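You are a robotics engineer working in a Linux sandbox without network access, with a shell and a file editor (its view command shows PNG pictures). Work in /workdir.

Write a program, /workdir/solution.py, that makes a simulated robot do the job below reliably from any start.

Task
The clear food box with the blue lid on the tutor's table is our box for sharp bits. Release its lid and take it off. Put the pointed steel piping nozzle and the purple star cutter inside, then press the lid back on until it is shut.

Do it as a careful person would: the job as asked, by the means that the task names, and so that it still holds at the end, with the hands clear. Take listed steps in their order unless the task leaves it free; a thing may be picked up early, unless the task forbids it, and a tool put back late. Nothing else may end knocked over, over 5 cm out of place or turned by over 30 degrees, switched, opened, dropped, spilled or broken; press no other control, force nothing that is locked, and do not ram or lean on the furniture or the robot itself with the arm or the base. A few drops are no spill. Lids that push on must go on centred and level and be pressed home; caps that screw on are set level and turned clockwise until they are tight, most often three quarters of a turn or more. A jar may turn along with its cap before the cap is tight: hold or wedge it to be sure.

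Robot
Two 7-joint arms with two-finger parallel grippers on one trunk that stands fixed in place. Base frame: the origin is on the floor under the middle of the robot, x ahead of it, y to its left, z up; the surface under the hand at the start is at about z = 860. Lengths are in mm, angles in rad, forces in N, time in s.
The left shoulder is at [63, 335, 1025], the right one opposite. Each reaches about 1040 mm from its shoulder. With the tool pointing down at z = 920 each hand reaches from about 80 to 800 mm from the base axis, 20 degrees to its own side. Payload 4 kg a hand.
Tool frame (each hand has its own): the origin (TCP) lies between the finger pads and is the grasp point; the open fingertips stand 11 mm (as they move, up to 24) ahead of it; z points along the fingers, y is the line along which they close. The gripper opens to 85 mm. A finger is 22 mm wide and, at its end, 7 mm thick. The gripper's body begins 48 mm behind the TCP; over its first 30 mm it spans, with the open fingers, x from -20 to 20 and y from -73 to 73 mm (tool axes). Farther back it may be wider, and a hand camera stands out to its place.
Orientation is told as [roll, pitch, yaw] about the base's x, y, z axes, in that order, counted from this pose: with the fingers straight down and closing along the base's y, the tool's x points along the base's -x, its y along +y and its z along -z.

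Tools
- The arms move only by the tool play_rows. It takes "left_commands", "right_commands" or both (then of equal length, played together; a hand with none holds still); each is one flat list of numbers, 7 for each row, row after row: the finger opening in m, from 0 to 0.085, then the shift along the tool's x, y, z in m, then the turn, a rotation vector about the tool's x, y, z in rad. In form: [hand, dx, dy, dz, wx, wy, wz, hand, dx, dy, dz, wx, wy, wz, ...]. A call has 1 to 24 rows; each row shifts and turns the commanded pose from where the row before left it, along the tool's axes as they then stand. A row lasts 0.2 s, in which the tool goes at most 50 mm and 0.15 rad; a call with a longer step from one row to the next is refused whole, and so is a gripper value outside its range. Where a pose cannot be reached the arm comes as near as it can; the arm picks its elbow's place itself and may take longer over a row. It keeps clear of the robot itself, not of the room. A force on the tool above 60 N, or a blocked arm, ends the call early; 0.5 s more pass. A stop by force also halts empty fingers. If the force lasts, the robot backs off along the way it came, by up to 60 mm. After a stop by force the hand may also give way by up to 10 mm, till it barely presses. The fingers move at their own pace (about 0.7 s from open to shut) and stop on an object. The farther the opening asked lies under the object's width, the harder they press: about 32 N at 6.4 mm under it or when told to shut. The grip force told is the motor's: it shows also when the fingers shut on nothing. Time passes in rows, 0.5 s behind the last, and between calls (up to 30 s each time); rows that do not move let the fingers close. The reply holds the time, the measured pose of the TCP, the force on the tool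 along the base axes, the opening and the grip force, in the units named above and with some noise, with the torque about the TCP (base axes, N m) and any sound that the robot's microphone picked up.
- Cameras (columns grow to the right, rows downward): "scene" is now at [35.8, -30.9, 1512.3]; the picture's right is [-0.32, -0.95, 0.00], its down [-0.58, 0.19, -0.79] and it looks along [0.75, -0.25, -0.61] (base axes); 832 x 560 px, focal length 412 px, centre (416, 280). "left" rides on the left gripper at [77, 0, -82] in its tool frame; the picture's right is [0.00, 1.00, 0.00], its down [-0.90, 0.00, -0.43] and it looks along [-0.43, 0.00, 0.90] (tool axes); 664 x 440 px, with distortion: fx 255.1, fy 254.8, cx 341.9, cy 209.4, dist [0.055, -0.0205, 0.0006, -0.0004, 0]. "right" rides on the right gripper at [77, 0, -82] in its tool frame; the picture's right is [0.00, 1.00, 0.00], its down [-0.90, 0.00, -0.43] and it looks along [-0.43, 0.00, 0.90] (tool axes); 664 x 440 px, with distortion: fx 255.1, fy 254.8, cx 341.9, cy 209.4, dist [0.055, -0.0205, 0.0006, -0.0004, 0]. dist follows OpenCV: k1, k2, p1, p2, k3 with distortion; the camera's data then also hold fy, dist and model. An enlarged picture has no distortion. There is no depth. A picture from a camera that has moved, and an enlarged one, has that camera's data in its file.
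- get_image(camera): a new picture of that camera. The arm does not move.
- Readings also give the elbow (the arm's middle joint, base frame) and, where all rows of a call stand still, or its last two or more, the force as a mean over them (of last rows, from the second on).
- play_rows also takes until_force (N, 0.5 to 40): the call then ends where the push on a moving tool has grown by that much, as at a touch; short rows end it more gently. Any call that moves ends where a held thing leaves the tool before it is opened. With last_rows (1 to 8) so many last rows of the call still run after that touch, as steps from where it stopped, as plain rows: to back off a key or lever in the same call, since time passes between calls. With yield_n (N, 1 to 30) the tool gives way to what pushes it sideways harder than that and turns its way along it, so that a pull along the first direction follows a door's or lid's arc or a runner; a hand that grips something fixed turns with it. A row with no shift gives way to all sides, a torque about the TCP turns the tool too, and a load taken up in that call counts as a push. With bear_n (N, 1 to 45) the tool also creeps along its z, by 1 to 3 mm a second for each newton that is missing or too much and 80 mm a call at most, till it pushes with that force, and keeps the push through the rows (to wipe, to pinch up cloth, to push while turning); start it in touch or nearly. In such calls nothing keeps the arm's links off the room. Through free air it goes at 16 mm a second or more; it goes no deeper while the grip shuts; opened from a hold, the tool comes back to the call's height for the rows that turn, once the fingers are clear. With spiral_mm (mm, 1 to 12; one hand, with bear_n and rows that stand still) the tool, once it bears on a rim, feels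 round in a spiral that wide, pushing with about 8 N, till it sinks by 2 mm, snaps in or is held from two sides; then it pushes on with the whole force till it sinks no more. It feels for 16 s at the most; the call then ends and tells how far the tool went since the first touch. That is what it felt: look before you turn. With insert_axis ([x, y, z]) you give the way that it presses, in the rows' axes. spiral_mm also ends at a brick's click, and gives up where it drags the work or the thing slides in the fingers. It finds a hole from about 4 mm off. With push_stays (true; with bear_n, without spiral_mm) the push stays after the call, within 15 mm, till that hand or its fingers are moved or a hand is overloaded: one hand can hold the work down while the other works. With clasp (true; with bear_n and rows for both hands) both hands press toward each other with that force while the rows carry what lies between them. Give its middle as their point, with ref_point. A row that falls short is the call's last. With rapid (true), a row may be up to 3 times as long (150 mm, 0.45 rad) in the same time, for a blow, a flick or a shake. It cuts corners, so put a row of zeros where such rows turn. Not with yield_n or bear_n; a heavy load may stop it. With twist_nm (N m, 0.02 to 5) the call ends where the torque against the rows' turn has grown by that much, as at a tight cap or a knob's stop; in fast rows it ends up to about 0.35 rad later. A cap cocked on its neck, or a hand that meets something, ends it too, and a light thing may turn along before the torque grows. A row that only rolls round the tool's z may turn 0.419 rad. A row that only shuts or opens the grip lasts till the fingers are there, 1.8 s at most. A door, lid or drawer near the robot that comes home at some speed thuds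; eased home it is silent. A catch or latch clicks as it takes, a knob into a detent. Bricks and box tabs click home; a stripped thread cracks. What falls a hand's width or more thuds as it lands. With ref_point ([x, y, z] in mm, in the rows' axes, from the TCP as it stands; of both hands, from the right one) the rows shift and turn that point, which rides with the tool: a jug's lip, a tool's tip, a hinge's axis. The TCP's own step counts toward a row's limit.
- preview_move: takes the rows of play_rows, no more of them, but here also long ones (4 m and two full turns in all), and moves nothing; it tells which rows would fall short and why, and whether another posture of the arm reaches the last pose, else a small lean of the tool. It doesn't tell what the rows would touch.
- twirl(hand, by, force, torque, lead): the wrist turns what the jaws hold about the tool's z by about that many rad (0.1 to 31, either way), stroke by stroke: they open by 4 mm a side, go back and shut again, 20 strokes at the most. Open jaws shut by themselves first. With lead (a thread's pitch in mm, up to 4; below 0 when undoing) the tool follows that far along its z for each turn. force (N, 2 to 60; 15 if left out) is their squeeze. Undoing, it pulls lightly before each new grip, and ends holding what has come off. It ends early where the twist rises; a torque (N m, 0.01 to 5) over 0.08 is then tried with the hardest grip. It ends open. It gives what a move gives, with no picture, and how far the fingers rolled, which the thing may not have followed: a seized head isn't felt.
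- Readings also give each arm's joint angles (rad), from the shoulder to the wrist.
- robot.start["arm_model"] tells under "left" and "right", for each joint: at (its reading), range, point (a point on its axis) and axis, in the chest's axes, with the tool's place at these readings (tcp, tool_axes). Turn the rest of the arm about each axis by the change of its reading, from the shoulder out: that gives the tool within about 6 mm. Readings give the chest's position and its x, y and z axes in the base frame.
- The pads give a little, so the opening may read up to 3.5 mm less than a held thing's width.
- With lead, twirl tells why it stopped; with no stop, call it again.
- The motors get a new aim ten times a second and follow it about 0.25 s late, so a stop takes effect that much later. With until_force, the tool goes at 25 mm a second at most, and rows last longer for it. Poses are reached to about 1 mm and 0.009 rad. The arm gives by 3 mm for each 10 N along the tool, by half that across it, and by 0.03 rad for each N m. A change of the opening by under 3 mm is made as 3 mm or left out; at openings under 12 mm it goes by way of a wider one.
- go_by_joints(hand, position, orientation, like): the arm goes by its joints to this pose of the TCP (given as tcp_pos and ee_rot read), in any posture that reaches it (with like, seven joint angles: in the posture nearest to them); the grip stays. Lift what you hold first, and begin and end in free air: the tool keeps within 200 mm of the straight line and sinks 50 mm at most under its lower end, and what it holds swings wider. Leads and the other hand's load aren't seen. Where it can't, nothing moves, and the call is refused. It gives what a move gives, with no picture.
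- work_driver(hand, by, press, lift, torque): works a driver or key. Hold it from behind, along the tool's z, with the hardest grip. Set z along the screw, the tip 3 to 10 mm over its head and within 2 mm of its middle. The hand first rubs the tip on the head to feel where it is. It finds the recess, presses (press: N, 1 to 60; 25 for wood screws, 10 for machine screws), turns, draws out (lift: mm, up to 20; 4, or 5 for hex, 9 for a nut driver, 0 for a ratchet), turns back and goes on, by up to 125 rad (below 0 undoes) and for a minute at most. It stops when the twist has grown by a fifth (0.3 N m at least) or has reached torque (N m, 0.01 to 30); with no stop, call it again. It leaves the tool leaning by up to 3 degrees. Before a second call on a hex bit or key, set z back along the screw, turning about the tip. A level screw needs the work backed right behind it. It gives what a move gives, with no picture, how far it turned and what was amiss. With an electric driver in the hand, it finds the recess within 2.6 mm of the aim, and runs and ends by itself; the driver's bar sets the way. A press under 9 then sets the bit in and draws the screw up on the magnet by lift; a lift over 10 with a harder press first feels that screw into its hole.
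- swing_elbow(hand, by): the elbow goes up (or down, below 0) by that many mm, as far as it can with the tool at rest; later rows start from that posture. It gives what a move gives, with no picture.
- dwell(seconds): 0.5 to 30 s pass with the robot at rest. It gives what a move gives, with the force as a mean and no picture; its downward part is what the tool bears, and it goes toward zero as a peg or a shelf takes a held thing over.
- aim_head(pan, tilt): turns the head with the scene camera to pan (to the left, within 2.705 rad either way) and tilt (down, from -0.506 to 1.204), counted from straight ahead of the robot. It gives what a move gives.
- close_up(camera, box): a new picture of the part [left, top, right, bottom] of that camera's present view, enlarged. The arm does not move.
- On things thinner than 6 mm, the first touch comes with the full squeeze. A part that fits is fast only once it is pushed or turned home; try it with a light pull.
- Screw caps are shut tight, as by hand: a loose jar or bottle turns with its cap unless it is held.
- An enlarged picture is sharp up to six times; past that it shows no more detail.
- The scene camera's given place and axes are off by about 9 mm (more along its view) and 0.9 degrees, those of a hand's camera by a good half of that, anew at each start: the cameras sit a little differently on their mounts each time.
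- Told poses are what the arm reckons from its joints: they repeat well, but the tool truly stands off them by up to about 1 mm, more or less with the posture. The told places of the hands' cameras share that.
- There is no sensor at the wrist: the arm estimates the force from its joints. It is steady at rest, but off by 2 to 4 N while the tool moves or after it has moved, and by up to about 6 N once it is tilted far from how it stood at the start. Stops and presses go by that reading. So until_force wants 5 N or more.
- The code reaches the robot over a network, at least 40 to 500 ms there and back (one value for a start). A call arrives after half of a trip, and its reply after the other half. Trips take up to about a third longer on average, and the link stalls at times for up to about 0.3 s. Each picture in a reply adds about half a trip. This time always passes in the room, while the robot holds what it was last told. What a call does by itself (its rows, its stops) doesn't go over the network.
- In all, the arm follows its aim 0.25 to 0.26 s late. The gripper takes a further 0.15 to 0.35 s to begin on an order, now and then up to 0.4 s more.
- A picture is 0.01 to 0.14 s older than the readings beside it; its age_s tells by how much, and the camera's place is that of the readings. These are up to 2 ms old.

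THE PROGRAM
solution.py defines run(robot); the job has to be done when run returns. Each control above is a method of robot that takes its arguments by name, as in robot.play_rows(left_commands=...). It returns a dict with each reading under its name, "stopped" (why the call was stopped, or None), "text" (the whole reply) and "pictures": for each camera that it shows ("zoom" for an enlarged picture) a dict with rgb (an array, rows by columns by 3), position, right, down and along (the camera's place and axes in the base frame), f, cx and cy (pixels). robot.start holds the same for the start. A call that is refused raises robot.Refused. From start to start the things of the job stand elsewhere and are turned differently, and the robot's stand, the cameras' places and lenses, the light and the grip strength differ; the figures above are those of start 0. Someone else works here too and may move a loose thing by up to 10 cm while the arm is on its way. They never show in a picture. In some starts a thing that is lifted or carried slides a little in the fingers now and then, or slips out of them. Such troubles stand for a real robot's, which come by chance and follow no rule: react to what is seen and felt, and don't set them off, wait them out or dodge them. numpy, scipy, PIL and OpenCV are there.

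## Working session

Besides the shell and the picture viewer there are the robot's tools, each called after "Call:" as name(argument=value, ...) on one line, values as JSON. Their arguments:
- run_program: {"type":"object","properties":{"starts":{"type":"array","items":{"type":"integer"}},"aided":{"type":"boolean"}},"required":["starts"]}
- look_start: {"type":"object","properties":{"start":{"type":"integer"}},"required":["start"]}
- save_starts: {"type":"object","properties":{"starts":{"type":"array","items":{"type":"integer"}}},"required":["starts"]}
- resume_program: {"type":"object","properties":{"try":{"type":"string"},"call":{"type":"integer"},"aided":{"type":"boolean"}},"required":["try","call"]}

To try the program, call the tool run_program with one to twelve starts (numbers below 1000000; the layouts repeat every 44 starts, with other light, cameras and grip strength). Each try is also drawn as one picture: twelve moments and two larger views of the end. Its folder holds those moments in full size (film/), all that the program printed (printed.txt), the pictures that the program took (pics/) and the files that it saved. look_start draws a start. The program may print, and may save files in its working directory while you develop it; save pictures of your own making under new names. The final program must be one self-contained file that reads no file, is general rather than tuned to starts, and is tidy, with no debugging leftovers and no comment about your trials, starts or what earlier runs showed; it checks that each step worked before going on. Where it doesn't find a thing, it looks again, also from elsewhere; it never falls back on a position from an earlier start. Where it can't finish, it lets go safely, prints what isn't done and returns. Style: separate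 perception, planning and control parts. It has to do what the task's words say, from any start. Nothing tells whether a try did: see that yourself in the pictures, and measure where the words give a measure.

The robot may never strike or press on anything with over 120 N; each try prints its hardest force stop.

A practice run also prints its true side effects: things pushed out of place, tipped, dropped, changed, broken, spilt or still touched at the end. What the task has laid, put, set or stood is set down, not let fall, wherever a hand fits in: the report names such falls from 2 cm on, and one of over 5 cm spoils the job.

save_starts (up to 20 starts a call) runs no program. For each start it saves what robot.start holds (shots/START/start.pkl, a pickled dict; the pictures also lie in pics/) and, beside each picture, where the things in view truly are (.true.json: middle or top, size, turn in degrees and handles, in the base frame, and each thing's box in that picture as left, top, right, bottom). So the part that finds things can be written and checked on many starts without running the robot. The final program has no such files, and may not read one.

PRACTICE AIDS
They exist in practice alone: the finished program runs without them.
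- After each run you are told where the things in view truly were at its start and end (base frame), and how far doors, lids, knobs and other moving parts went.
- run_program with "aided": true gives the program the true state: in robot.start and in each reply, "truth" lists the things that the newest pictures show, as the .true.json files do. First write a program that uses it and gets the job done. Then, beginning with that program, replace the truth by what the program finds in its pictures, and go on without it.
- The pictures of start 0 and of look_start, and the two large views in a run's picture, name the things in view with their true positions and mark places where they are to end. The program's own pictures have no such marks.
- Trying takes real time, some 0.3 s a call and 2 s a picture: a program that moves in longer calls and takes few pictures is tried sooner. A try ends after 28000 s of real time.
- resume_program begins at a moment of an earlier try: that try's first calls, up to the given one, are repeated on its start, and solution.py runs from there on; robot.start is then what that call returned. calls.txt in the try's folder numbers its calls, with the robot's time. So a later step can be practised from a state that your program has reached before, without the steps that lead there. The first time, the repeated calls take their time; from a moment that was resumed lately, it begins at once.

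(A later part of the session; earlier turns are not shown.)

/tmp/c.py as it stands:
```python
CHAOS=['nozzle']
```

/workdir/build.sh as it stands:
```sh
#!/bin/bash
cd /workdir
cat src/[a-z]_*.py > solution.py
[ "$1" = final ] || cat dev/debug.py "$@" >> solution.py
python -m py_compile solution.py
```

```bash
cd /workdir; cat /tmp/js1.txt; ls runs | tail -5; for r in 045_start100 045_start103 045_start104; do echo == $r; ./lg $r 200 | grep -v '   #' | grep -v 'fit ' | cut -c1-150 | tail -75; done
```

```text
1 True table [575, 50] box [628, -20] nozzle [493, 258] star [647, -415] ['[box moved [-54.  16.]]', 'slide'] [] [] 44
2 True table [525, 100] box [762, 30] nozzle [493, 332] star [594, -349] ['[star moved [20. 49.]]'] [] [] 9
3 True table [525, 0] box [630, -267] nozzle [467, -25] star [668, -420] ["set_aside['star']", '[nozzle moved [ 26. -75.]]'] [] [] 22
4 True table [525, 100] box [630, -139] nozzle [780, -148] star [521, -42] ['[box moved [ 54. -55.]]'] [] [] 10
5 True table [525, 150] box [630, 21] nozzle [540, 74] star [376, 90] ['[box moved [ 7. 71.]]', "set_aside['nozzle']"] ['Trouble: no hand has a free route.'] [] 26
6 True table [575, 100] box [680, -155] nozzle [584, 7] star [704, -325] ['[box moved [ 91. -11.]]'] [] [] 14
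7 True table [575, 100] box [680, 88] nozzle [749, -72] star [789, -374] ['[lid moved [ 22. -70.]]'] [] [] 10
8 True table [525, 100] box [630, -139] nozzle [514, 224] star [527, -194] ['[box moved [93. 31.]]'] [] [] 22
9 True table [525, 0] box [691, -70] nozzle [643, 198] star [746, -251] ['[box moved [-70. -54.]]'] [] [] 22
10 True table [575, 100] box [645, 30] nozzle [446, 123] star [537, -281] ['[box moved [ 28. -50.]]'] [] [] 17
11 True table [575, 50] box [711, -20] nozzle [679, -225] star [822, -167] ['[nozzle moved [-83.  -7.]]'] [] [] 13
12 True table [525, 50] box [590, -20] nozzle [462, -146] star [749, -69] ['[star moved [-53. -15.]]'] [] [] 28
13 True table [525, 0] box [630, -165] nozzle [713, -153] star [771, -221] ['[box moved [-21.  88.]]'] [] [] 24
14 True table [525, 50] box [630, 28] nozzle [670, 212] star [596, -109] ['[box moved [-77.  15.]]', 'slide'] [] [] 47
15 True table [525, 50] box [630, -80] nozzle [524, -216] star [419, -127] ['[lid moved [-95.  26.]]', 'slide'] ['Trouble: no hand has a free route.'] [] 22
16 True table [525, 50] box [630, -192] nozzle [423, -57] star [374, -92] ['[box moved [-34. -92.]]'] [] [] 11
17 True table [575, 50] box [680, 27] nozzle [554, 6] star [658, -310] ["set_aside['nozzle']", '[box moved [-64. -25.]]'] [] [] 19
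18 True table [525, 0] box [630, -165] nozzle [499, -247] star [564, -425] ['[box moved [ -5. -83.]]'] [] [] 12
19 True table [525, 50] box [630, -128] nozzle [676, 170] star [492, -45] [] [] [] 31
20 True table [525, 0] box [630, -165] nozzle [434, -16] star [387, -435] ['[star moved [85. 29.]]'] [] [] 34
21 True table [525, 50] box [711, -20] nozzle [773, 115] star [436, -29] ['[box moved [-77.  29.]]'] [] [] 18
22 True table [525, 0] box [630, -222] nozzle [498, -17] star [733, -474] ['[box moved [-41. -60.]]'] [] [] 17
23 True table [575, 50] box [680, 37] nozzle [487, -180] star [781, -342] ['[lid moved [-14. -72.]]'] [] [] 24
24 True table [525, 50] box [785, -20] nozzle [618, 26] star [606, -62] [] [] [] 26
25 True table [525, 100] box [578, 30] nozzle [670, 297] star [355, -286] ['[star moved [14. 67.]]'] [] [] 39
26 True table [525, 50] box [630, 26] nozzle [778, 82] star [786, -131] ['[box moved [-78. -25.]]', 'slide'] [] [] 136
27 True table [575, 0] box [680, -15] nozzle [755, -285] star [534, -84] ['[lid moved [38. 85.]]', 'slide'] ['Trouble: no hand has a free route.'] [] 35
28 True table [525, 150] box [630, 21] nozzle [695, -123] star [500, 38] ['[box moved [ 66. -15.]]'] [] [] 40
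29 True table [575, 100] box [680, 88] nozzle [645, -51] star [414, -212] ['[nozzle moved [61.  9.]]'] [] [] 38
30 True table [525, 0] box [630, -243] nozzle [422, 21] star [737, -340] ['[star moved [-0. 82.]]'] [] [] 40
31 True table [525, 150] box [662, 80] nozzle [486, 224] star [734, -235] ['[box moved [-34. -66.]]'] [] [] 36
32 True table [525, 50] box [663, -20] nozzle [538, -70] star [783, -24] ['[star moved [-2. 73.]]'] [] [] 29
33 True table [525, 50] box [663, -20] nozzle [753, -107] star [513, -111] ['[box moved [-19. -83.]]'] [] [] 31
34 True table [575, 100] box [680, 108] nozzle [533, 152] star [752, -10] ['[nozzle moved [-97. -14.]]'] [] [] 26
35 True table [525, 0] box [630, -243] nozzle [764, 207] star [712, -100] ['[box moved [67. -8.]]'] ['Trouble: there is no free route for the nozzle.', 'Trouble: there is no free way for the left arm.'] [] 24
36 True table [525, 50] box [785, -20] nozzle [592, 41] star [463, -367] ['[star moved [-70.  45.]]'] [] [] 29
37 True table [525, 100] box [663, 30] nozzle [413, 179] star [553, 32] ['[lid moved [ 50. -68.]]'] [] [] 28
38 True table [525, 50] box [630, 33] nozzle [569, 175] star [591, -143] ['[box moved [ 39. -64.]]'] [] [] 29
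39 True table [575, 0] box [818, -70] nozzle [490, -129] star [753, -413] ['[box moved [-11.  62.]]'] [] [] 14
40 True table [525, 150] box [662, 80] nozzle [766, -109] star [376, -193] ['[box moved [ 16. -88.]]'] [] [] 25
41 True table [525, 150] box [630, 21] nozzle [436, 294] star [509, -113] ['[box moved [-43.  69.]]'] [] [] 35
42 True table [525, 100] box [630, -152] nozzle [733, 176] star [784, -59] ['[box moved [50. 52.]]'] [] [] 21
43 True table [525, 100] box [578, 30] nozzle [670, 297] star [355, -286] ['[lid moved [91. 12.]]'] [] [] 24
44 True table [525, 150] box [630, 21] nozzle [786, 307] star [525, -251] ['[nozzle moved [-82.  54.]]'] [] [] 25
45 True table [525, 50] box [630, -80] nozzle [694, 186] star [535, -147] ['[lid moved [-96. -19.]]', 'slide'] ['Trouble: no hand has a free route.'] [] 30
46 True table [525, 100] box [578, 30] nozzle [670, 297] star [355, -286] ['[box moved [-12.  80.]]', 'slide'] ['Trouble: no hand has a free route.'] [] 26
47 True table [525, 0] box [630, -243] nozzle [515, -185] star [581, -401] ['[box moved [28. 76.]]', "set_aside['nozzle']"] ['Trouble: no hand has a free route.'] [] 34
48 True table [575, 50] box [711, -20] nozzle [643, 125] star [785, -181] ['[box moved [43. 33.]]'] [] [] 15
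49 True table [575, 50] box [680, 37] nozzle [594, 87] star [629, -380] ['[box moved [-46. -22.]]'] [] [] 17
50 True table [575, 100] box [645, 30] nozzle [657, 321] star [690, -349] ['[box moved [-52.  36.]]', 'slide'] [] [] 80
51 True table [525, 50] box [785, -20] nozzle [488, -123] star [703, -362] ['[box moved [-82.  56.]]'] [] [] 17
52 True table [525, 50] box [717, -20] nozzle [484, 257] star [563, -377] ['[lid moved [53. -5.]]'] [] [] 17
53 True table [525, 0] box [630, -222] nozzle [519, 200] star [488, -226] ['[nozzle moved [ 69. -50.]]'] [] [] 31
54 True table [525, 50] box [711, -20] nozzle [417, 63] star [668, -366] ['[star moved [20. 81.]]'] [] [] 24
55 True table [525, 50] box [717, -20] nozzle [690, 130] star [385, -222] ['[box moved [-41. -32.]]'] [] [] 25
56 True table [525, 50] box [785, -20] nozzle [559, 144] star [689, -104] ['[box moved [-36.  48.]]'] [] [] 18
57 True table [575, 100] box [680, 108] nozzle [776, -11] star [474, -197] ['[lid moved [ 93. -30.]]'] [] [] 26
58 True table [525, 100] box [578, 30] nozzle [483, -81] star [417, -249] ['[box moved [-6. 78.]]', 'park_lid'] [] [] 41
59 True table [575, 100] box [645, 30] nozzle [482, 8] star [476, -374] ["set_aside['nozzle']", '[lid moved [ 19. -52.]]'] [] [] 39
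60 True table [525, 100] box [663, 30] nozzle [387, 168] star [554, -207] ['[box moved [93. -4.]]'] [] [] 25
044_start110
045_start100
045_start103
045_start104
045_start89
== 045_start100
  28.3  -  plan left cost 1.3 None [0.86, 0.77, 0.0, 0.76, 0.24, 1.27, -1.73] [0.88, 0.77, 0.04, 0.76, 0.22, 1.27, -1.72]
  52.4  -  plan right cost 0.6 None [0.03, 0.45, -0.5, 1.31, 0.35, 1.2, 0.55] [0.05, 0.44, -0.47, 1.32, 0.34, 1.2, 0.56]
  70.7 >> survey #39
  70.7  =  lid scene (631.8 -171.6 911.0 y89.9 t0.0)  truth ([630.0, -172.0, 919.0], 90.0, 0, 65)
  70.7  =  nozzle scene (733.1 -108.8 860.0 y0.0 t0.0)  truth ([722.0, -109.0, 881.0], -58.0, 0, 71)
  70.7  =  star scene (521.8 -232.7 860.0 y0.1 t0.0)  truth ([519.0, -235.0, 870.0], -143.0, 0, 71)
  70.7 >> open_box #43
  81.1  -  plan right cost 0.5 (631.8 -171.6 860.0 y89.9 t0.0) [-0.64, 1.07, -0.5, 1.08, -0.62, 1.48, 2.06] [-0.64, 1.07, -0.5, 1.08, -0.61, 1.48, 2.0
  81.1  =  lid right (631.5 -170.8 911.0 y89.9 t0.0)  truth ([630.0, -172.0, 919.0], 90.0, 0, 81)
  83.3  =  lid right (631.8 -170.4 911.0 y90.0 t0.0)  truth ([630.0, -172.0, 919.0], 90.0, 0, 83)
  98.4  -  plan left cost 0.7 None [0.92, 0.8, -0.5, 1.45, 1.49, 1.22, -0.47] [0.94, 0.8, -0.46, 1.46, 1.48, 1.21, -0.48]
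  98.4  =  lid left (632.2 -171.2 911.0 y90.4 t0.0)  truth ([631.0, -171.0, 919.0], 90.0, 0, 98)
 127.2 >> lay_lid_down left #73
 127.2  =  in hand [ 0.6 -1.1  1.1 -0.3  0.3  0. ] (622.8 -172.0 956.1 y-89.8 t15.7) ([620.0, -171.0, 964.0], 90.0, 16, 127)
 148.2 >> survey #83
 148.2  =  lid scene (609.2 52.8 870.0 y-69.6 t0.0)  truth ([605.0, 52.0, 878.0], 111.0, 0, 142)
 148.2  =  box scene (632.2 -171.2 860.0 y90.4 t0.0)  truth ([632.0, -169.0, 890.0], 90.0, 0, 148)
 148.2  =  nozzle scene (727.8 -109.2 860.0 y0.0 t0.0)  truth ([722.0, -109.0, 881.0], -58.0, 0, 148)
 148.2  =  star scene (521.8 -232.8 860.0 y0.1 t0.0)  truth ([519.0, -235.0, 870.0], -143.0, 0, 148)
 148.2 >> put_in nozzle #89
 164.2  -  plan right cost 2.0 (631.9 -121.2 864.0 y90.4 t0.0) [0.31, 0.74, -0.0, 0.94, -0.01, 1.21, 0.94] [0.31, 0.74, -0.01, 0.94, 0.0, 1.21, 0.93]
 164.2  =  nozzle right (723.7 -108.3 860.0 y0.0 t0.0)  truth ([722.0, -109.0, 881.0], -58.0, 0, 164)
 166.8       icing [ 723.8 -108.3  884.4] 0.1
 166.8  =  nozzle right (723.9 -108.2 860.0 y0.0 t0.0)  truth ([722.0, -109.0, 881.0], -58.0, 0, 167)
 177.8 PRINT CHAOS drop nozzle
 179.0 PRINT Trouble: dropped.
 179.0 >> let_go #103
 183.8 >> survey #104
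 183.8  =  lid scene (609.2 52.8 870.0 y-69.7 t0.0)  truth ([605.0, 52.0, 878.0], 111.0, 0, 179)
 183.8  =  box scene (612.9 -235.7 860.0 y89.3 t0.0)  truth ([615.0, -236.0, 890.0], 90.0, 0, 184)
 183.8  =  nozzle scene (800.2 -96.3 860.0 y0.0 t0.0)  truth ([793.0, -95.0, 881.0], 25.0, 0, 184)
 183.8  =  star scene (521.9 -232.8 860.0 y0.2 t0.0)  truth ([519.0, -235.0, 870.0], -143.0, 0, 184)
 183.8 >> put_in nozzle #110
 198.7  -  plan right cost 3.3 (613.5 -185.7 864.0 y89.3 t0.0) [0.47, 0.86, 0.5, 0.79, -0.46, 1.21, -0.65] [0.46, 0.86, 0.48, 0.79, -0.44, 1.21, -0.66
 198.7  =  nozzle right (794.9 -95.2 860.0 y0.0 t0.0)  truth ([793.0, -95.0, 881.0], 25.0, 0, 199)
 201.3       icing [795.1 -94.7 882.8] 0.3
 201.3  =  nozzle right (795.6 -94.7 860.0 y0.0 t0.0)  truth ([793.0, -95.0, 881.0], 25.0, 0, 201)
 212.0  =  box right (615.9 -234.9 860.0 y89.3 t0.0)  truth ([615.0, -236.0, 890.0], 90.0, 0, 212)
 212.0 >> set_down nozzle #124
 227.3  =  box right (615.1 -235.0 860.0 y88.7 t0.0)  truth ([615.0, -236.0, 890.0], 90.0, 0, 227)
 227.3  =  nozzle right (617.7 -185.7 864.0 y0.0 t0.0)  truth ([617.0, -187.0, 885.0], 94.0, 0, 227)
 234.9 >> survey #134
 234.9  =  lid scene (609.2 52.8 870.0 y-69.6 t0.0)  truth ([605.0, 52.0, 878.0], 111.0, 0, 227)
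 234.9  =  box scene (615.1 -235.0 860.0 y88.7 t0.0)  truth ([615.0, -236.0, 890.0], 90.0, 0, 235)
 234.9  =  star scene (521.8 -232.8 860.0 y0.1 t0.0)  truth ([519.0, -235.0, 870.0], -143.0, 0, 235)
 234.9 >> put_in star #139
 246.5  -  plan right cost 2.4 (614.8 -251.0 864.0 y-1.3 t0.0) [0.2, 0.45, 0.0, 1.46, -0.0, 1.23, -0.2] [0.2, 0.45, -0.0, 1.46, 0.0, 1.23, -0.21]
 246.5  =  star right (522.3 -233.4 860.0 y0.6 t0.0)  truth ([519.0, -235.0, 870.0], -143.0, 0, 246)
 248.4  =  star right (522.7 -233.1 860.0 y0.6 t0.0)  truth ([519.0, -235.0, 870.0], -143.0, 0, 248)
 258.0  =  box right (619.9 -235.4 860.0 y92.1 t0.0)  truth ([615.0, -236.0, 890.0], 90.0, 0, 258)
 258.0 >> set_down star #153
 274.9  =  box right (617.4 -236.8 860.0 y89.8 t0.0)  truth ([616.0, -238.0, 890.0], 90.0, 0, 275)
 274.9  =  star right (621.9 -250.2 864.0 y2.7 t0.0)  truth ([619.0, -252.0, 874.0], -141.0, 0, 275)
 280.6 >> survey #164
 280.6  =  lid scene (609.2 52.8 870.0 y-69.6 t0.0)  truth ([605.0, 52.0, 878.0], 111.0, 0, 275)
 280.6  =  box scene (617.4 -236.8 860.0 y89.8 t0.0)  truth ([616.0, -238.0, 890.0], 90.0, 0, 281)
 280.6 >> put_lid_on #168
 291.6  -  plan left cost 0.4 None [0.78, 0.86, -0.5, 0.91, 0.87, 1.13, -1.05] [0.8, 0.85, -0.46, 0.91, 0.83, 1.12, -1.04]
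 291.6  =  box left (615.7 -238.0 860.0 y89.8 t0.0)  truth ([616.0, -238.0, 890.0], 90.0, 0, 292)
 291.6 >> take_lid #173
 299.8  -  plan left cost 2.2 (615.7 -238.0 913.0 y-90.2 t0.0) [0.84, 0.73, -0.5, 1.8, 1.39, 1.36, -0.89] [0.85, 0.72, -0.47, 1.81, 1.39, 1.34, -0.89]
 299.8  =  lid left (605.9 50.9 870.0 y-69.4 t0.0)  truth ([605.0, 52.0, 878.0], 111.0, 0, 300)
 310.3  =  in hand [-1.3 -0.1  1.2  1.5  0.3 -0. ] (611.1 53.2 884.4 y-69.6 t1.4) ([610.0, 53.0, 893.0], 110.0, 1, 310)
 316.6  =  in hand [ 0.1 -0.2 -0.5 -1.1 -0.1 -0. ] (605.7 -238.6 955.0 y-90.3 t14.2) ([603.0, -238.0, 963.0], 89.0, 15, 317)
 316.6 >> hook_lid #188
 323.1 >> seat_lid left #191
 339.4 >> survey #198
 339.4  =  lid scene (624.0 -237.2 913.1 y-90.5 t0.5)  truth ([624.0, -238.0, 921.0], 90.0, 0, 333)
 339.4 >> press_lid #200
 345.1  -  plan right cost 0.3 None [0.14, 0.51, 0.0, 1.17, -0.03, 1.31, 0.21] [0.13, 0.51, -0.01, 1.17, -0.02, 1.32, 0.21]
 345.1  =  lid right (625.4 -237.4 911.9 y-90.6 t1.2)  truth ([624.0, -238.0, 921.0], 90.0, 0, 345)
 364.7 >> survey #212
 364.7  =  lid scene (625.5 -237.6 911.0 y-90.5 t0.0)  truth ([625.0, -238.0, 919.0], 90.0, 0, 362)
 364.7 PRINT Done: both sharp bits are in the shut box.
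 364.7 END cpu 57 calls 214
== 045_start103
 231.7  -  plan left cost 0.1 None [0.27, 0.5, 0.0, 1.32, 0.14, 0.92, -0.33] [0.28, 0.5, 0.0, 1.32, 0.14, 0.92, -0.34]
 231.7       icing [ 888.5  216.3 1461.9] 18.7
 231.7  =  nozzle left (584.7 163.9 860.0 y0.0 t0.0)  truth ([570.0, 170.0, 867.0], -163.0, 100, 232)
 231.7 >> put_in nozzle #118
 254.4  -  plan right cost 4.1 (632.0 -64.8 864.0 y89.5 t0.0) [0.76, 0.79, -0.0, 0.84, 0.02, 1.26, 0.83] [0.74, 0.8, -0.04, 0.83, 0.05, 1.27, 0.82]
 254.4  =  nozzle right (569.3 167.5 860.0 y0.0 t0.0)  truth ([570.0, 170.0, 867.0], -163.0, 100, 254)
 257.4 PRINT Trouble: no hand has a free route.
 257.4 >> let_go #126
 267.2 >> survey #128
 267.2  =  lid scene (562.8 86.4 870.0 y-49.5 t0.0)  truth ([563.0, 84.0, 878.0], 130.0, 0, 257)
 267.2  =  box scene (631.6 -114.8 860.0 y89.5 t0.0)  truth ([631.0, -113.0, 890.0], 89.0, 0, 267)
 267.2  =  nozzle scene False  truth ([570.0, 170.0, 867.0], -163.0, 100, 267)
 267.2  =  star scene (527.8 -418.4 860.0 y48.0 t0.0)  truth ([528.0, -417.0, 870.0], 120.0, 0, 267)
 267.2 >> park_lid #134
 267.2 >> take_lid #134
 283.3  -  plan left cost 2.8 (705.0 85.0 870.0 y-90.0 t0.0) [0.91, 0.88, -0.5, 1.47, 1.18, 1.64, -0.91] [0.94, 0.86, -0.44, 1.48, 1.15, 1.61, -0.9]
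 283.3  =  lid left (564.0 83.5 870.0 y-50.1 t0.0)  truth ([563.0, 84.0, 878.0], 130.0, 0, 283)
 296.2 >> lay_lid_down left #145
 296.2  =  in hand [-0.2 -0.1  1.3  1.6  0.6  0. ] (568.2 87.4 883.5 y-50.3 t1.3) ([567.0, 87.0, 891.0], 130.0, 0, 296)
 326.1 >> survey #157
 326.1  =  lid scene (706.3 88.0 870.0 y-89.9 t0.0)  truth ([705.0, 86.0, 878.0], 90.0, 0, 316)
 326.1  =  box scene (631.6 -114.8 860.0 y89.5 t0.0)  truth ([631.0, -113.0, 890.0], 89.0, 0, 326)
 326.1  =  nozzle scene (558.9 162.3 860.0 y0.0 t0.0)  truth ([572.0, 172.0, 867.0], -159.0, 100, 326)
 326.1  =  star scene (527.8 -418.4 860.0 y48.0 t0.0)  truth ([528.0, -417.0, 870.0], 120.0, 0, 326)
 326.1 >> put_in nozzle #163
 344.8  -  plan right cost 1.8 (632.0 -64.8 864.0 y89.5 t0.0) [0.68, 0.8, 0.0, 0.82, -0.17, 1.34, -0.16] [0.67, 0.8, -0.01, 0.82, -0.16, 1.34, -0.16]
 344.8  =  nozzle right (578.1 164.5 860.0 y0.0 t0.0)  truth ([572.0, 172.0, 867.0], -159.0, 100, 345)
 352.9  -  plan right cost 1.8 (632.0 -64.8 864.0 y89.5 t0.0) [0.71, 0.79, -0.0, 0.83, -0.09, 1.28, -0.55] [0.71, 0.79, -0.0, 0.83, -0.08, 1.28, -0.55
 352.9  =  nozzle right (579.0 163.5 860.0 y0.0 t0.0)  truth ([572.0, 172.0, 867.0], -159.0, 100, 353)
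 356.5       icing [575.1 165.9 866.8] 0.2
 356.5  =  nozzle right (565.1 177.2 860.0 y-46.5 t0.0) TIPPED truth ([572.0, 172.0, 867.0], -159.0, 100, 356)
 386.7  -  plan left cost 8.0 (645.9 -78.9 864.0 y-160.5 t0.0) [0.39, 0.89, 0.0, 0.72, 0.12, 1.81, 1.33] [0.38, 0.89, -0.02, 0.72, 0.14, 1.8, 1.33]
 386.7  =  nozzle left (569.8 174.5 860.0 y-62.2 t0.0) TIPPED truth ([572.0, 172.0, 867.0], -159.0, 100, 387)
 401.1  -  plan left cost 7.6 (645.9 -78.9 864.0 y-160.5 t0.0) [0.44, 0.85, -0.0, 0.8, 0.18, 1.73, 1.56] [0.43, 0.85, -0.02, 0.8, 0.19, 1.74, 1.55]
 401.1  =  nozzle left (568.3 173.8 860.0 y-62.6 t0.0) TIPPED truth ([572.0, 172.0, 867.0], -159.0, 100, 401)
 404.8       icing [575.8 166.9 859.6] 0.5
 404.8  =  nozzle left (571.7 173.0 860.0 y-58.6 t0.0) TIPPED truth ([572.0, 172.0, 867.0], -159.0, 100, 405)
 418.3  =  box left (631.1 -114.5 860.0 y89.5 t0.0)  truth ([631.0, -113.0, 890.0], 89.0, 0, 418)
 418.3 >> set_down nozzle #196
 435.6  =  box left (633.1 -108.3 860.0 y92.9 t0.0)  truth ([633.0, -107.0, 890.0], 93.0, 0, 436)
 435.6  =  nozzle left (648.8 -76.1 864.0 y-168.8 t0.0) TIPPED truth ([642.0, -76.0, 871.0], 101.0, 100, 436)
 446.6 >> survey #207
 446.6  =  lid scene (706.3 88.0 870.0 y-90.0 t0.0)  truth ([705.0, 86.0, 878.0], 90.0, 0, 443)
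 446.6  =  box scene (633.1 -108.3 860.0 y92.9 t0.0)  truth ([633.0, -107.0, 890.0], 93.0, 0, 447)
 446.6  =  star scene (527.8 -418.4 860.0 y48.0 t0.0)  truth ([528.0, -417.0, 870.0], 120.0, 0, 447)
 446.6 >> put_in star #212
 461.7  -  plan right cost 3.4 (634.3 -132.3 871.0 y-177.1 t0.0) [-0.2, 0.42, 0.0, 1.5, 0.0, 1.22, 0.41] [-0.2, 0.43, -0.0, 1.5, 0.0, 1.22, 0.4]
 461.7  =  star right (528.3 -416.9 860.0 y47.7 t0.0)  truth ([528.0, -417.0, 870.0], 120.0, 0, 462)
 464.6  =  star right (528.3 -417.0 860.0 y47.7 t0.0)  truth ([528.0, -417.0, 870.0], 120.0, 0, 465)
 479.2  =  box right (632.9 -104.6 860.0 y92.9 t0.0)  truth ([633.0, -107.0, 890.0], 93.0, 0, 479)
 479.2 >> set_down star #226
 497.0  =  box right (632.3 -106.4 860.0 y92.6 t0.0)  truth ([633.0, -108.0, 890.0], 93.0, 0, 497)
 497.0  =  star right (633.4 -126.6 864.0 y-177.6 t0.0)  truth ([634.0, -126.0, 874.0], 111.0, 0, 497)
 504.1 >> survey #236
 504.1  =  lid scene (706.3 88.0 870.0 y-89.9 t0.0)  truth ([705.0, 86.0, 878.0], 90.0, 0, 497)
 504.1  =  box scene (632.3 -106.4 860.0 y92.6 t0.0)  truth ([633.0, -108.0, 890.0], 93.0, 0, 504)
 504.1 >> put_lid_on #240
 516.8  -  plan left cost 0.2 None [0.76, 0.67, 0.0, 1.1, 0.23, 1.01, -0.59] [0.76, 0.67, -0.01, 1.09, 0.24, 1.02, -0.59]
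 516.8  =  box left (633.4 -108.3 860.0 y92.6 t0.0)  truth ([633.0, -108.0, 890.0], 93.0, 0, 517)
 516.8 >> take_lid #245
 529.0  -  plan left cost 2.5 (633.4 -108.3 913.0 y-87.4 t0.0) [0.4, 0.59, -0.5, 2.15, 1.99, 0.94, -0.91] [0.4, 0.58, -0.49, 2.15, 1.99, 0.94, -0.92]
 529.0  =  lid left (706.4 85.2 870.0 y-90.7 t0.0)  truth ([705.0, 86.0, 878.0], 90.0, 0, 529)
 542.0  =  in hand [0.5 1.5 1.7 2.9 0.6 0. ] (713.1 85.3 883.2 y-90.8 t2.9) ([711.0, 86.0, 892.0], 89.0, 3, 542)
 548.4  =  in hand [ 0.5 -0.   1.1 -0.  -0.1 -0. ] (622.8 -109.0 957.0 y-87.4 t15.6) ([619.0, -108.0, 965.0], 92.0, 16, 548)
 548.4 >> hook_lid #260
 555.0 >> seat_lid left #263
 572.9 >> survey #270
 572.9  =  lid scene (637.7 -105.1 914.4 y-87.3 t0.3)  truth ([640.0, -107.0, 921.0], 92.0, 0, 566)
 572.9 >> press_lid #272
 580.3  -  plan right cost 0.3 None [0.37, 0.63, -0.0, 0.95, 0.0, 1.41, -0.02] [0.36, 0.64, -0.02, 0.94, 0.02, 1.41, -0.03]
 580.3  =  lid right (639.0 -105.1 911.9 y-88.0 t0.6)  truth ([640.0, -107.0, 921.0], 92.0, 0, 580)
 604.0 >> survey #284
 604.0  =  lid scene (639.9 -105.5 911.0 y-87.2 t0.0)  truth ([640.0, -107.0, 919.0], 93.0, 0, 600)
 604.0 PRINT Done: both sharp bits are in the shut box.
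 604.0 END cpu 100 calls 286
== 045_start104
  70.0 >> open_box #41
  79.3  -  plan right cost 2.8 (788.9 -18.5 860.0 y84.7 t0.0) [-0.13, 1.19, -0.0, 0.6, -1.05, 1.49, 1.78] [-0.13, 1.19, -0.01, 0.6, -1.04, 1.49, 1.77]
  79.3  =  lid right (783.4 -18.3 911.0 y89.7 t0.0)  truth ([785.0, -20.0, 919.0], 90.0, 0, 79)
  81.5  =  lid right (783.3 -18.2 911.0 y89.7 t0.0)  truth ([785.0, -20.0, 919.0], 90.0, 0, 82)
  96.4  -  plan left cost 0.5 None [0.79, 0.65, -0.0, 1.66, 1.52, 0.62, -0.45] [0.78, 0.65, -0.0, 1.66, 1.52, 0.62, -0.45]
  96.4  =  lid left (785.0 -17.7 911.0 y89.9 t0.0)  truth ([784.0, -19.0, 919.0], 90.0, 0, 96)
 124.1 >> lay_lid_down left #71
 124.1  =  in hand [ 0.8 -0.9  1.1 -0.8  0.2  0. ] (775.5 -18.4 956.0 y-90.1 t15.0) ([773.0, -19.0, 964.0], 90.0, 15, 124)
 148.1 >> survey #83
 148.1  =  lid scene (702.4 225.1 870.0 y-29.8 t0.0)  truth ([704.0, 224.0, 878.0], 150.0, 0, 141)
 148.1  =  box scene (777.0 -15.7 860.0 y88.5 t0.0)  truth ([785.0, -18.0, 890.0], 88.0, 0, 148)
 148.1  =  nozzle scene (558.9 144.6 860.0 y0.0 t0.0)  truth ([559.0, 144.0, 881.0], 26.0, 0, 148)
 148.1  =  star scene (690.7 -101.6 860.0 y66.5 t0.0)  truth ([689.0, -104.0, 870.0], -150.0, 0, 148)
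 148.1 >> put_in nozzle #89
 163.7  -  plan right cost 4.7 (775.9 -56.7 864.0 y18.5 t0.0) [0.87, 0.64, -0.0, 1.17, 0.2, 1.03, -1.49] [0.88, 0.64, 0.03, 1.17, 0.18, 1.04, -1.48]
 163.7  =  nozzle right (557.6 144.7 860.0 y0.0 t0.0)  truth ([559.0, 144.0, 881.0], 26.0, 0, 164)
 166.3       icing [557.4 145.1 883.2] 0.2
 166.3  =  nozzle right (557.4 145.3 860.0 y0.0 t0.0)  truth ([559.0, 144.0, 881.0], 26.0, 0, 166)
 176.3 PRINT CHAOS drop nozzle
 177.5 PRINT Trouble: dropped.
 177.5 >> let_go #104
 183.3 >> survey #106
 183.3  =  lid scene (702.5 225.1 870.0 y-29.7 t0.0)  truth ([704.0, 224.0, 878.0], 150.0, 0, 178)
 183.3  =  box scene (777.0 -15.7 860.0 y88.5 t0.0)  truth ([785.0, -18.0, 890.0], 88.0, 0, 183)
 183.3  =  nozzle scene (691.8 22.6 860.0 y0.0 t0.0)  truth ([712.0, 22.0, 867.0], 84.0, 100, 183)
 183.3  =  star scene (690.7 -101.6 860.0 y66.6 t0.0)  truth ([689.0, -104.0, 870.0], -150.0, 0, 183)
 183.3 >> put_in nozzle #112
 197.7  -  plan right cost 4.6 (775.8 -61.7 864.0 y-1.5 t0.0) [0.63, 0.75, 0.0, 0.96, 0.22, 1.15, 0.21] [0.62, 0.75, -0.01, 0.96, 0.24, 1.16, 0.2]
 197.7  =  nozzle right (713.1 24.9 860.0 y0.0 t0.0)  truth ([712.0, 22.0, 867.0], 84.0, 100, 198)
 201.6  -  plan right cost 5.4 (775.8 -61.7 864.0 y-1.5 t0.0) [0.61, 0.8, 0.0, 0.85, 0.21, 1.2, 0.24] [0.6, 0.8, -0.02, 0.86, 0.23, 1.2, 0.24]
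 201.6  =  nozzle right (712.8 25.5 860.0 y0.0 t0.0)  truth ([712.0, 22.0, 867.0], 84.0, 100, 202)
 205.2       icing [716.1  19.9 864.4] 0.5
 205.2  =  nozzle right (702.5 25.1 860.0 y-18.0 t0.0) TIPPED truth ([712.0, 22.0, 867.0], 84.0, 100, 205)
 223.0  -  plan right cost 7.3 (776.2 -45.7 878.0 y-1.5 t0.0) [0.67, 0.9, 0.0, 0.72, 0.3, 1.34, -0.13] [0.68, 0.89, 0.02, 0.73, 0.29, 1.33, -0.12]
 223.0  =  nozzle right (701.0 25.8 860.0 y-17.9 t0.0) TIPPED truth ([712.0, 22.0, 867.0], 84.0, 100, 223)
 225.6       icing [716.2  19.9 864.9] 0.6
 225.6  =  nozzle right (702.9 25.8 860.0 y-21.7 t0.0) TIPPED truth ([712.0, 22.0, 867.0], 84.0, 100, 226)
 234.8  =  box right (782.7 -16.6 860.0 y87.6 t0.0)  truth ([785.0, -18.0, 890.0], 88.0, 0, 235)
 234.8 >> set_down nozzle #139
 252.3  =  box right (779.1 -27.5 860.0 y83.9 t0.0)  truth ([781.0, -29.0, 890.0], 83.0, 0, 252)
 252.3  =  nozzle right (781.7 -51.0 864.0 y-1.2 t0.0) TIPPED truth ([790.0, -52.0, 871.0], 105.0, 100, 252)
 258.2 >> survey #150
 258.2  =  lid scene (702.5 225.1 870.0 y-29.8 t0.0)  truth ([704.0, 224.0, 878.0], 150.0, 0, 252)
 258.2  =  box scene (779.1 -27.5 860.0 y83.9 t0.0)  truth ([781.0, -29.0, 890.0], 83.0, 0, 258)
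 258.2  =  star scene (690.7 -101.6 860.0 y66.5 t0.0)  truth ([689.0, -104.0, 870.0], -150.0, 0, 258)
 258.2 >> put_in star #155
 274.2  -  plan left cost 10.0 (781.6 -3.6 878.0 y167.0 t0.0) [0.57, 0.79, 0.0, 0.92, -0.06, 1.08, 0.18] [0.56, 0.8, -0.01, 0.92, -0.05, 1.08, 0.17]
 274.2  =  star left (691.5 -101.7 860.0 y66.3 t0.0)  truth ([689.0, -104.0, 870.0], -150.0, 0, 274)
 275.9  =  star left (691.3 -101.3 860.0 y66.4 t0.0)  truth ([689.0, -104.0, 870.0], -150.0, 0, 276)
 286.3  =  box left (780.3 -27.8 860.0 y83.6 t0.0)  truth ([781.0, -29.0, 890.0], 83.0, 0, 286)
 286.3 >> set_down star #170
 302.0  =  box left (777.2 -24.2 860.0 y84.5 t0.0)  truth ([777.0, -25.0, 890.0], 83.0, 0, 302)
 302.0  =  star left (781.7 -3.3 864.0 y167.2 t0.0)  truth ([781.0, -6.0, 874.0], -121.0, 0, 302)
 308.6 >> survey #182
 308.6  =  lid scene (702.4 225.0 870.0 y-29.8 t0.0)  truth ([704.0, 224.0, 878.0], 150.0, 0, 306)
 308.6  =  box scene (777.2 -24.2 860.0 y84.5 t0.0)  truth ([777.0, -25.0, 890.0], 83.0, 0, 309)
 308.6 >> put_lid_on #186
 318.5  -  plan left cost 0.3 None [0.62, 0.79, 0.0, 0.95, 0.39, 0.95, -0.78] [0.62, 0.8, 0.01, 0.94, 0.38, 0.96, -0.77]
 318.5  =  box left (776.7 -24.2 860.0 y83.0 t0.0)  truth ([777.0, -25.0, 890.0], 83.0, 0, 318)
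 318.5 >> take_lid #191
 325.2  -  plan left cost 2.2 (776.7 -24.2 913.0 y-97.0 t0.0) [0.79, 1.0, 0.0, 1.05, 0.92, 1.5, -0.54] [0.79, 1.0, 0.02, 1.05, 0.91, 1.49, -0.53]
 325.2  =  lid left (704.7 224.0 870.0 y-30.2 t0.0)  truth ([704.0, 224.0, 878.0], 150.0, 0, 325)
 335.4  =  in hand [-0.2 -1.9  1.6  0.2  0.3  0. ] (705.7 227.4 884.1 y-30.3 t0.3) ([706.0, 227.0, 892.0], 149.0, 1, 335)
 340.7  =  in hand [ 0.1  0.9 -0.4 -1.  -0.4 -0. ] (768.2 -23.3 954.4 y-97.0 t14.4) ([766.0, -24.0, 963.0], 83.0, 15, 341)
 340.7 >> hook_lid #206
 346.1 >> seat_lid left #209
 362.2 >> survey #216
 362.2  =  lid scene (787.4 -24.5 909.4 y-97.2 t0.2)  truth ([785.0, -26.0, 921.0], 83.0, 0, 356)
 362.2 >> press_lid #218
 367.7  -  plan right cost 1.0 None [0.32, 0.87, 0.0, 0.61, -0.17, 1.24, 0.4] [0.31, 0.87, -0.04, 0.61, -0.13, 1.23, 0.39]
 367.7  =  lid right (782.9 -24.9 912.3 y-97.9 t0.2)  truth ([785.0, -26.0, 921.0], 83.0, 0, 368)
 388.2 >> survey #230
 388.2  =  lid scene (785.4 -23.8 911.0 y-97.2 t0.0)  truth ([786.0, -26.0, 919.0], 82.0, 0, 385)
 388.2 PRINT Done: both sharp bits are in the shut box.
 388.2 END cpu 67 calls 232
```

```bash
cd /workdir && echo "CHAOS=['star','lid0','lid1']" > /tmp/c.py; ./build.sh /tmp/c.py dev/chaos.py; rm -rf src_bak_045; cp -r src src_bak_045
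```

```text
(no output)
```

Call:
run_program(starts=[107,108,110,114], aided=true)

```text
start 107: the program ran to its end; ended at 350 s after 186 calls; force stops 0; side effects: none; picture: runs/046_start107/film.png
truly, at the start (base frame, mm): food box middle [680.0, -155.0, 890.0], turned 90.0 degrees; used piping nozzle middle [607.0, -187.0, 881.0], turned 174.0 degrees; star cookie cutter middle [541.0, -115.0, 870.0], turned -29.0 degrees; left tutor socket switch middle [322.0, 83.0, 931.0], turned to -7.0 degrees (shut -7.0, open 7.0); right tutor socket switch middle [322.0, 127.0, 931.0], turned to -7.0 degrees (shut -7.0, open 7.0); lid middle [680.0, -155.0, 919.0], turned 90.0 degrees; plain cookie middle [460.0, -305.0, 864.0], turned 90.0 degrees
truly, at the end (base frame, mm): food box middle [681.0, -152.0, 890.0], turned 88.0 degrees; used piping nozzle middle [679.0, -203.0, 885.0], turned -99.0 degrees; star cookie cutter middle [684.0, -136.0, 874.0], turned -39.0 degrees; two-tier marbled cake middle [575.0, 485.0, 991.0], turned 90.0 degrees
truly, parts that move: left tutor socket switch turns from -7 (shut) to 7 (open) degrees: -7 at the start, -7 to -7 on the way, -7 at the end; right tutor socket switch turns from -7 (shut) to 7 (open) degrees: -7 at the start, -7 to -7 on the way, -7 at the end
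CHAOS drop
lid1
Trouble: dropped.
Trouble: no hand has a free route.
Trouble: no hand has a free route.
Trouble: no hand has a free route.
Trouble: no hand has a free route.
Trouble: no hand has a free route.
Trouble: no hand has a free route.
Trouble: no hand has a free route.
Trouble: no hand has a free route.
Trouble: no hand has a free route.
Trouble: no hand has a free route.
Not done: the lid is not shut.

start 108: the program ran to its end; ended at 1233 s after 729 calls; force stops 0; side effects: food box/cap on the floor; picture: runs/046_start108/film.png
truly, at the start (base frame, mm): food box middle [628.0, -20.0, 890.0], turned 90.0 degrees; used piping nozzle middle [472.0, -6.0, 881.0], turned 147.0 degrees; star cookie cutter middle [706.0, -223.0, 870.0], turned -163.0 degrees; right tutor socket switch middle [322.0, 77.0, 931.0], turned to -7.0 degrees (shut -7.0, open 7.0); left tutor socket switch middle [322.0, 33.0, 931.0], turned to -7.0 degrees (shut -7.0, open 7.0); lid middle [628.0, -20.0, 919.0], turned 90.0 degrees; plain cookie middle [408.0, -170.0, 864.0], turned 90.0 degrees; two-tier marbled cake middle [575.0, 435.0, 991.0], turned 90.0 degrees
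truly, at the end (base frame, mm): food box middle [628.0, -18.0, 890.0], turned 88.0 degrees; used piping nozzle middle [439.0, 50.0, 881.0], turned 148.0 degrees; star cookie cutter middle [706.0, -223.0, 870.0], turned -163.0 degrees; plain cookie middle [408.0, -170.0, 864.0], turned 90.0 degrees; left tutor socket switch middle [322.0, 33.0, 931.0], turned to -7.0 degrees (shut -7.0, open 7.0); right tutor socket switch middle [322.0, 77.0, 931.0], turned to -7.0 degrees (shut -7.0, open 7.0); two-tier marbled cake middle [575.0, 435.0, 991.0], turned 90.0 degrees
truly, parts that move: right tutor socket switch turns from -7 (shut) to 7 (open) degrees: -7 at the start, -7 to -7 on the way, -7 at the end; left tutor socket switch turns from -7 (shut) to 7 (open) degrees: -7 at the start, -7 to -7 on the way, -7 at the end
CHAOS drop
lid0
Trouble: dropped.
Trouble: the fingertips do not feel the lid.
Trouble: the fingertips do not feel the lid.
Trouble: the fingertips do not feel the lid.
Trouble: the right fingers shut to 0 mm instead of 21.
Trouble: the left fingers shut to 3 mm instead of 21.
Trouble: the lid is not to be found.
Trouble: the lid is not to be found.
Trouble: the lid is not to be found.
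Trouble: the lid is not to be found.
Trouble: the lid is not to be found.
Trouble: the lid is not to be found.
Not done: the nozzle is not in the box, the star is not in the box, the lid is not shut.

start 110: the program ran to its end; ended at 750 s after 332 calls; force stops 0; side effects: none; picture: runs/046_start110/film.png
truly, at the start (base frame, mm): food box middle [578.0, 30.0, 890.0], turned 90.0 degrees; used piping nozzle middle [670.0, 297.0, 881.0], turned -29.0 degrees; star cookie cutter middle [355.0, -286.0, 870.0], turned 18.0 degrees; right tutor socket switch middle [272.0, 127.0, 931.0], turned to -7.0 degrees (shut -7.0, open 7.0); left tutor socket switch middle [272.0, 83.0, 931.0], turned to -7.0 degrees (shut -7.0, open 7.0); plain cookie middle [358.0, -120.0, 864.0], turned 90.0 degrees; lid middle [578.0, 30.0, 919.0], turned 90.0 degrees; two-tier marbled cake middle [525.0, 485.0, 991.0], turned 90.0 degrees
truly, at the end (base frame, mm): food box middle [597.0, 20.0, 890.0], turned 92.0 degrees; used piping nozzle middle [595.0, 71.0, 885.0], turned -20.0 degrees; star cookie cutter middle [600.0, 4.0, 874.0], turned -35.0 degrees; two-tier marbled cake middle [525.0, 485.0, 991.0], turned 90.0 degrees
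truly, parts that move: right tutor socket switch turns from -7 (shut) to 7 (open) degrees: -7 at the start, -7 to -7 on the way, -7 at the end; left tutor socket switch turns from -7 (shut) to 7 (open) degrees: -7 at the start, -7 to -7 on the way, -7 at the end
CHAOS drop
lid0
Trouble: dropped.
Trouble: the right hand lost what it held.
Trouble: the right hand lost what it held.
Done: both sharp bits are in the shut box.

start 114: the program ran to its end; ended at 334 s after 190 calls; force stops 0; side effects: none; picture: runs/046_start114/film.png
truly, at the start (base frame, mm): food box middle [590.0, -20.0, 890.0], turned 90.0 degrees; used piping nozzle middle [500.0, 176.0, 881.0], turned -174.0 degrees; star cookie cutter middle [562.0, -327.0, 870.0], turned -102.0 degrees; plain cookie middle [370.0, -170.0, 864.0], turned 90.0 degrees; right tutor socket switch middle [272.0, 77.0, 931.0], turned to -7.0 degrees (shut -7.0, open 7.0); left tutor socket switch middle [272.0, 33.0, 931.0], turned to -7.0 degrees (shut -7.0, open 7.0); lid middle [590.0, -20.0, 919.0], turned 90.0 degrees; two-tier marbled cake middle [525.0, 435.0, 991.0], turned 90.0 degrees
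truly, at the end (base frame, mm): food box middle [591.0, -20.0, 890.0], turned 89.0 degrees; used piping nozzle middle [591.0, 29.0, 885.0], turned 175.0 degrees; star cookie cutter middle [591.0, -40.0, 874.0], turned -101.0 degrees; two-tier marbled cake middle [525.0, 435.0, 991.0], turned 90.0 degrees
truly, parts that move: right tutor socket switch turns from -7 (shut) to 7 (open) degrees: -7 at the start, -7 to -7 on the way, -7 at the end; left tutor socket switch turns from -7 (shut) to 7 (open) degrees: -7 at the start, -7 to -7 on the way, -7 at the end
CHAOS drop
lid1
Trouble: dropped.
Trouble: no hand has a free route.
Trouble: no hand has a free route.
Trouble: no hand has a free route.
Trouble: no hand has a free route.
Trouble: no hand has a free route.
Trouble: no hand has a free route.
Trouble: no hand has a free route.
Trouble: no hand has a free route.
Trouble: no hand has a free route.
Trouble: no hand has a free route.
Not done: the lid is not shut.
```

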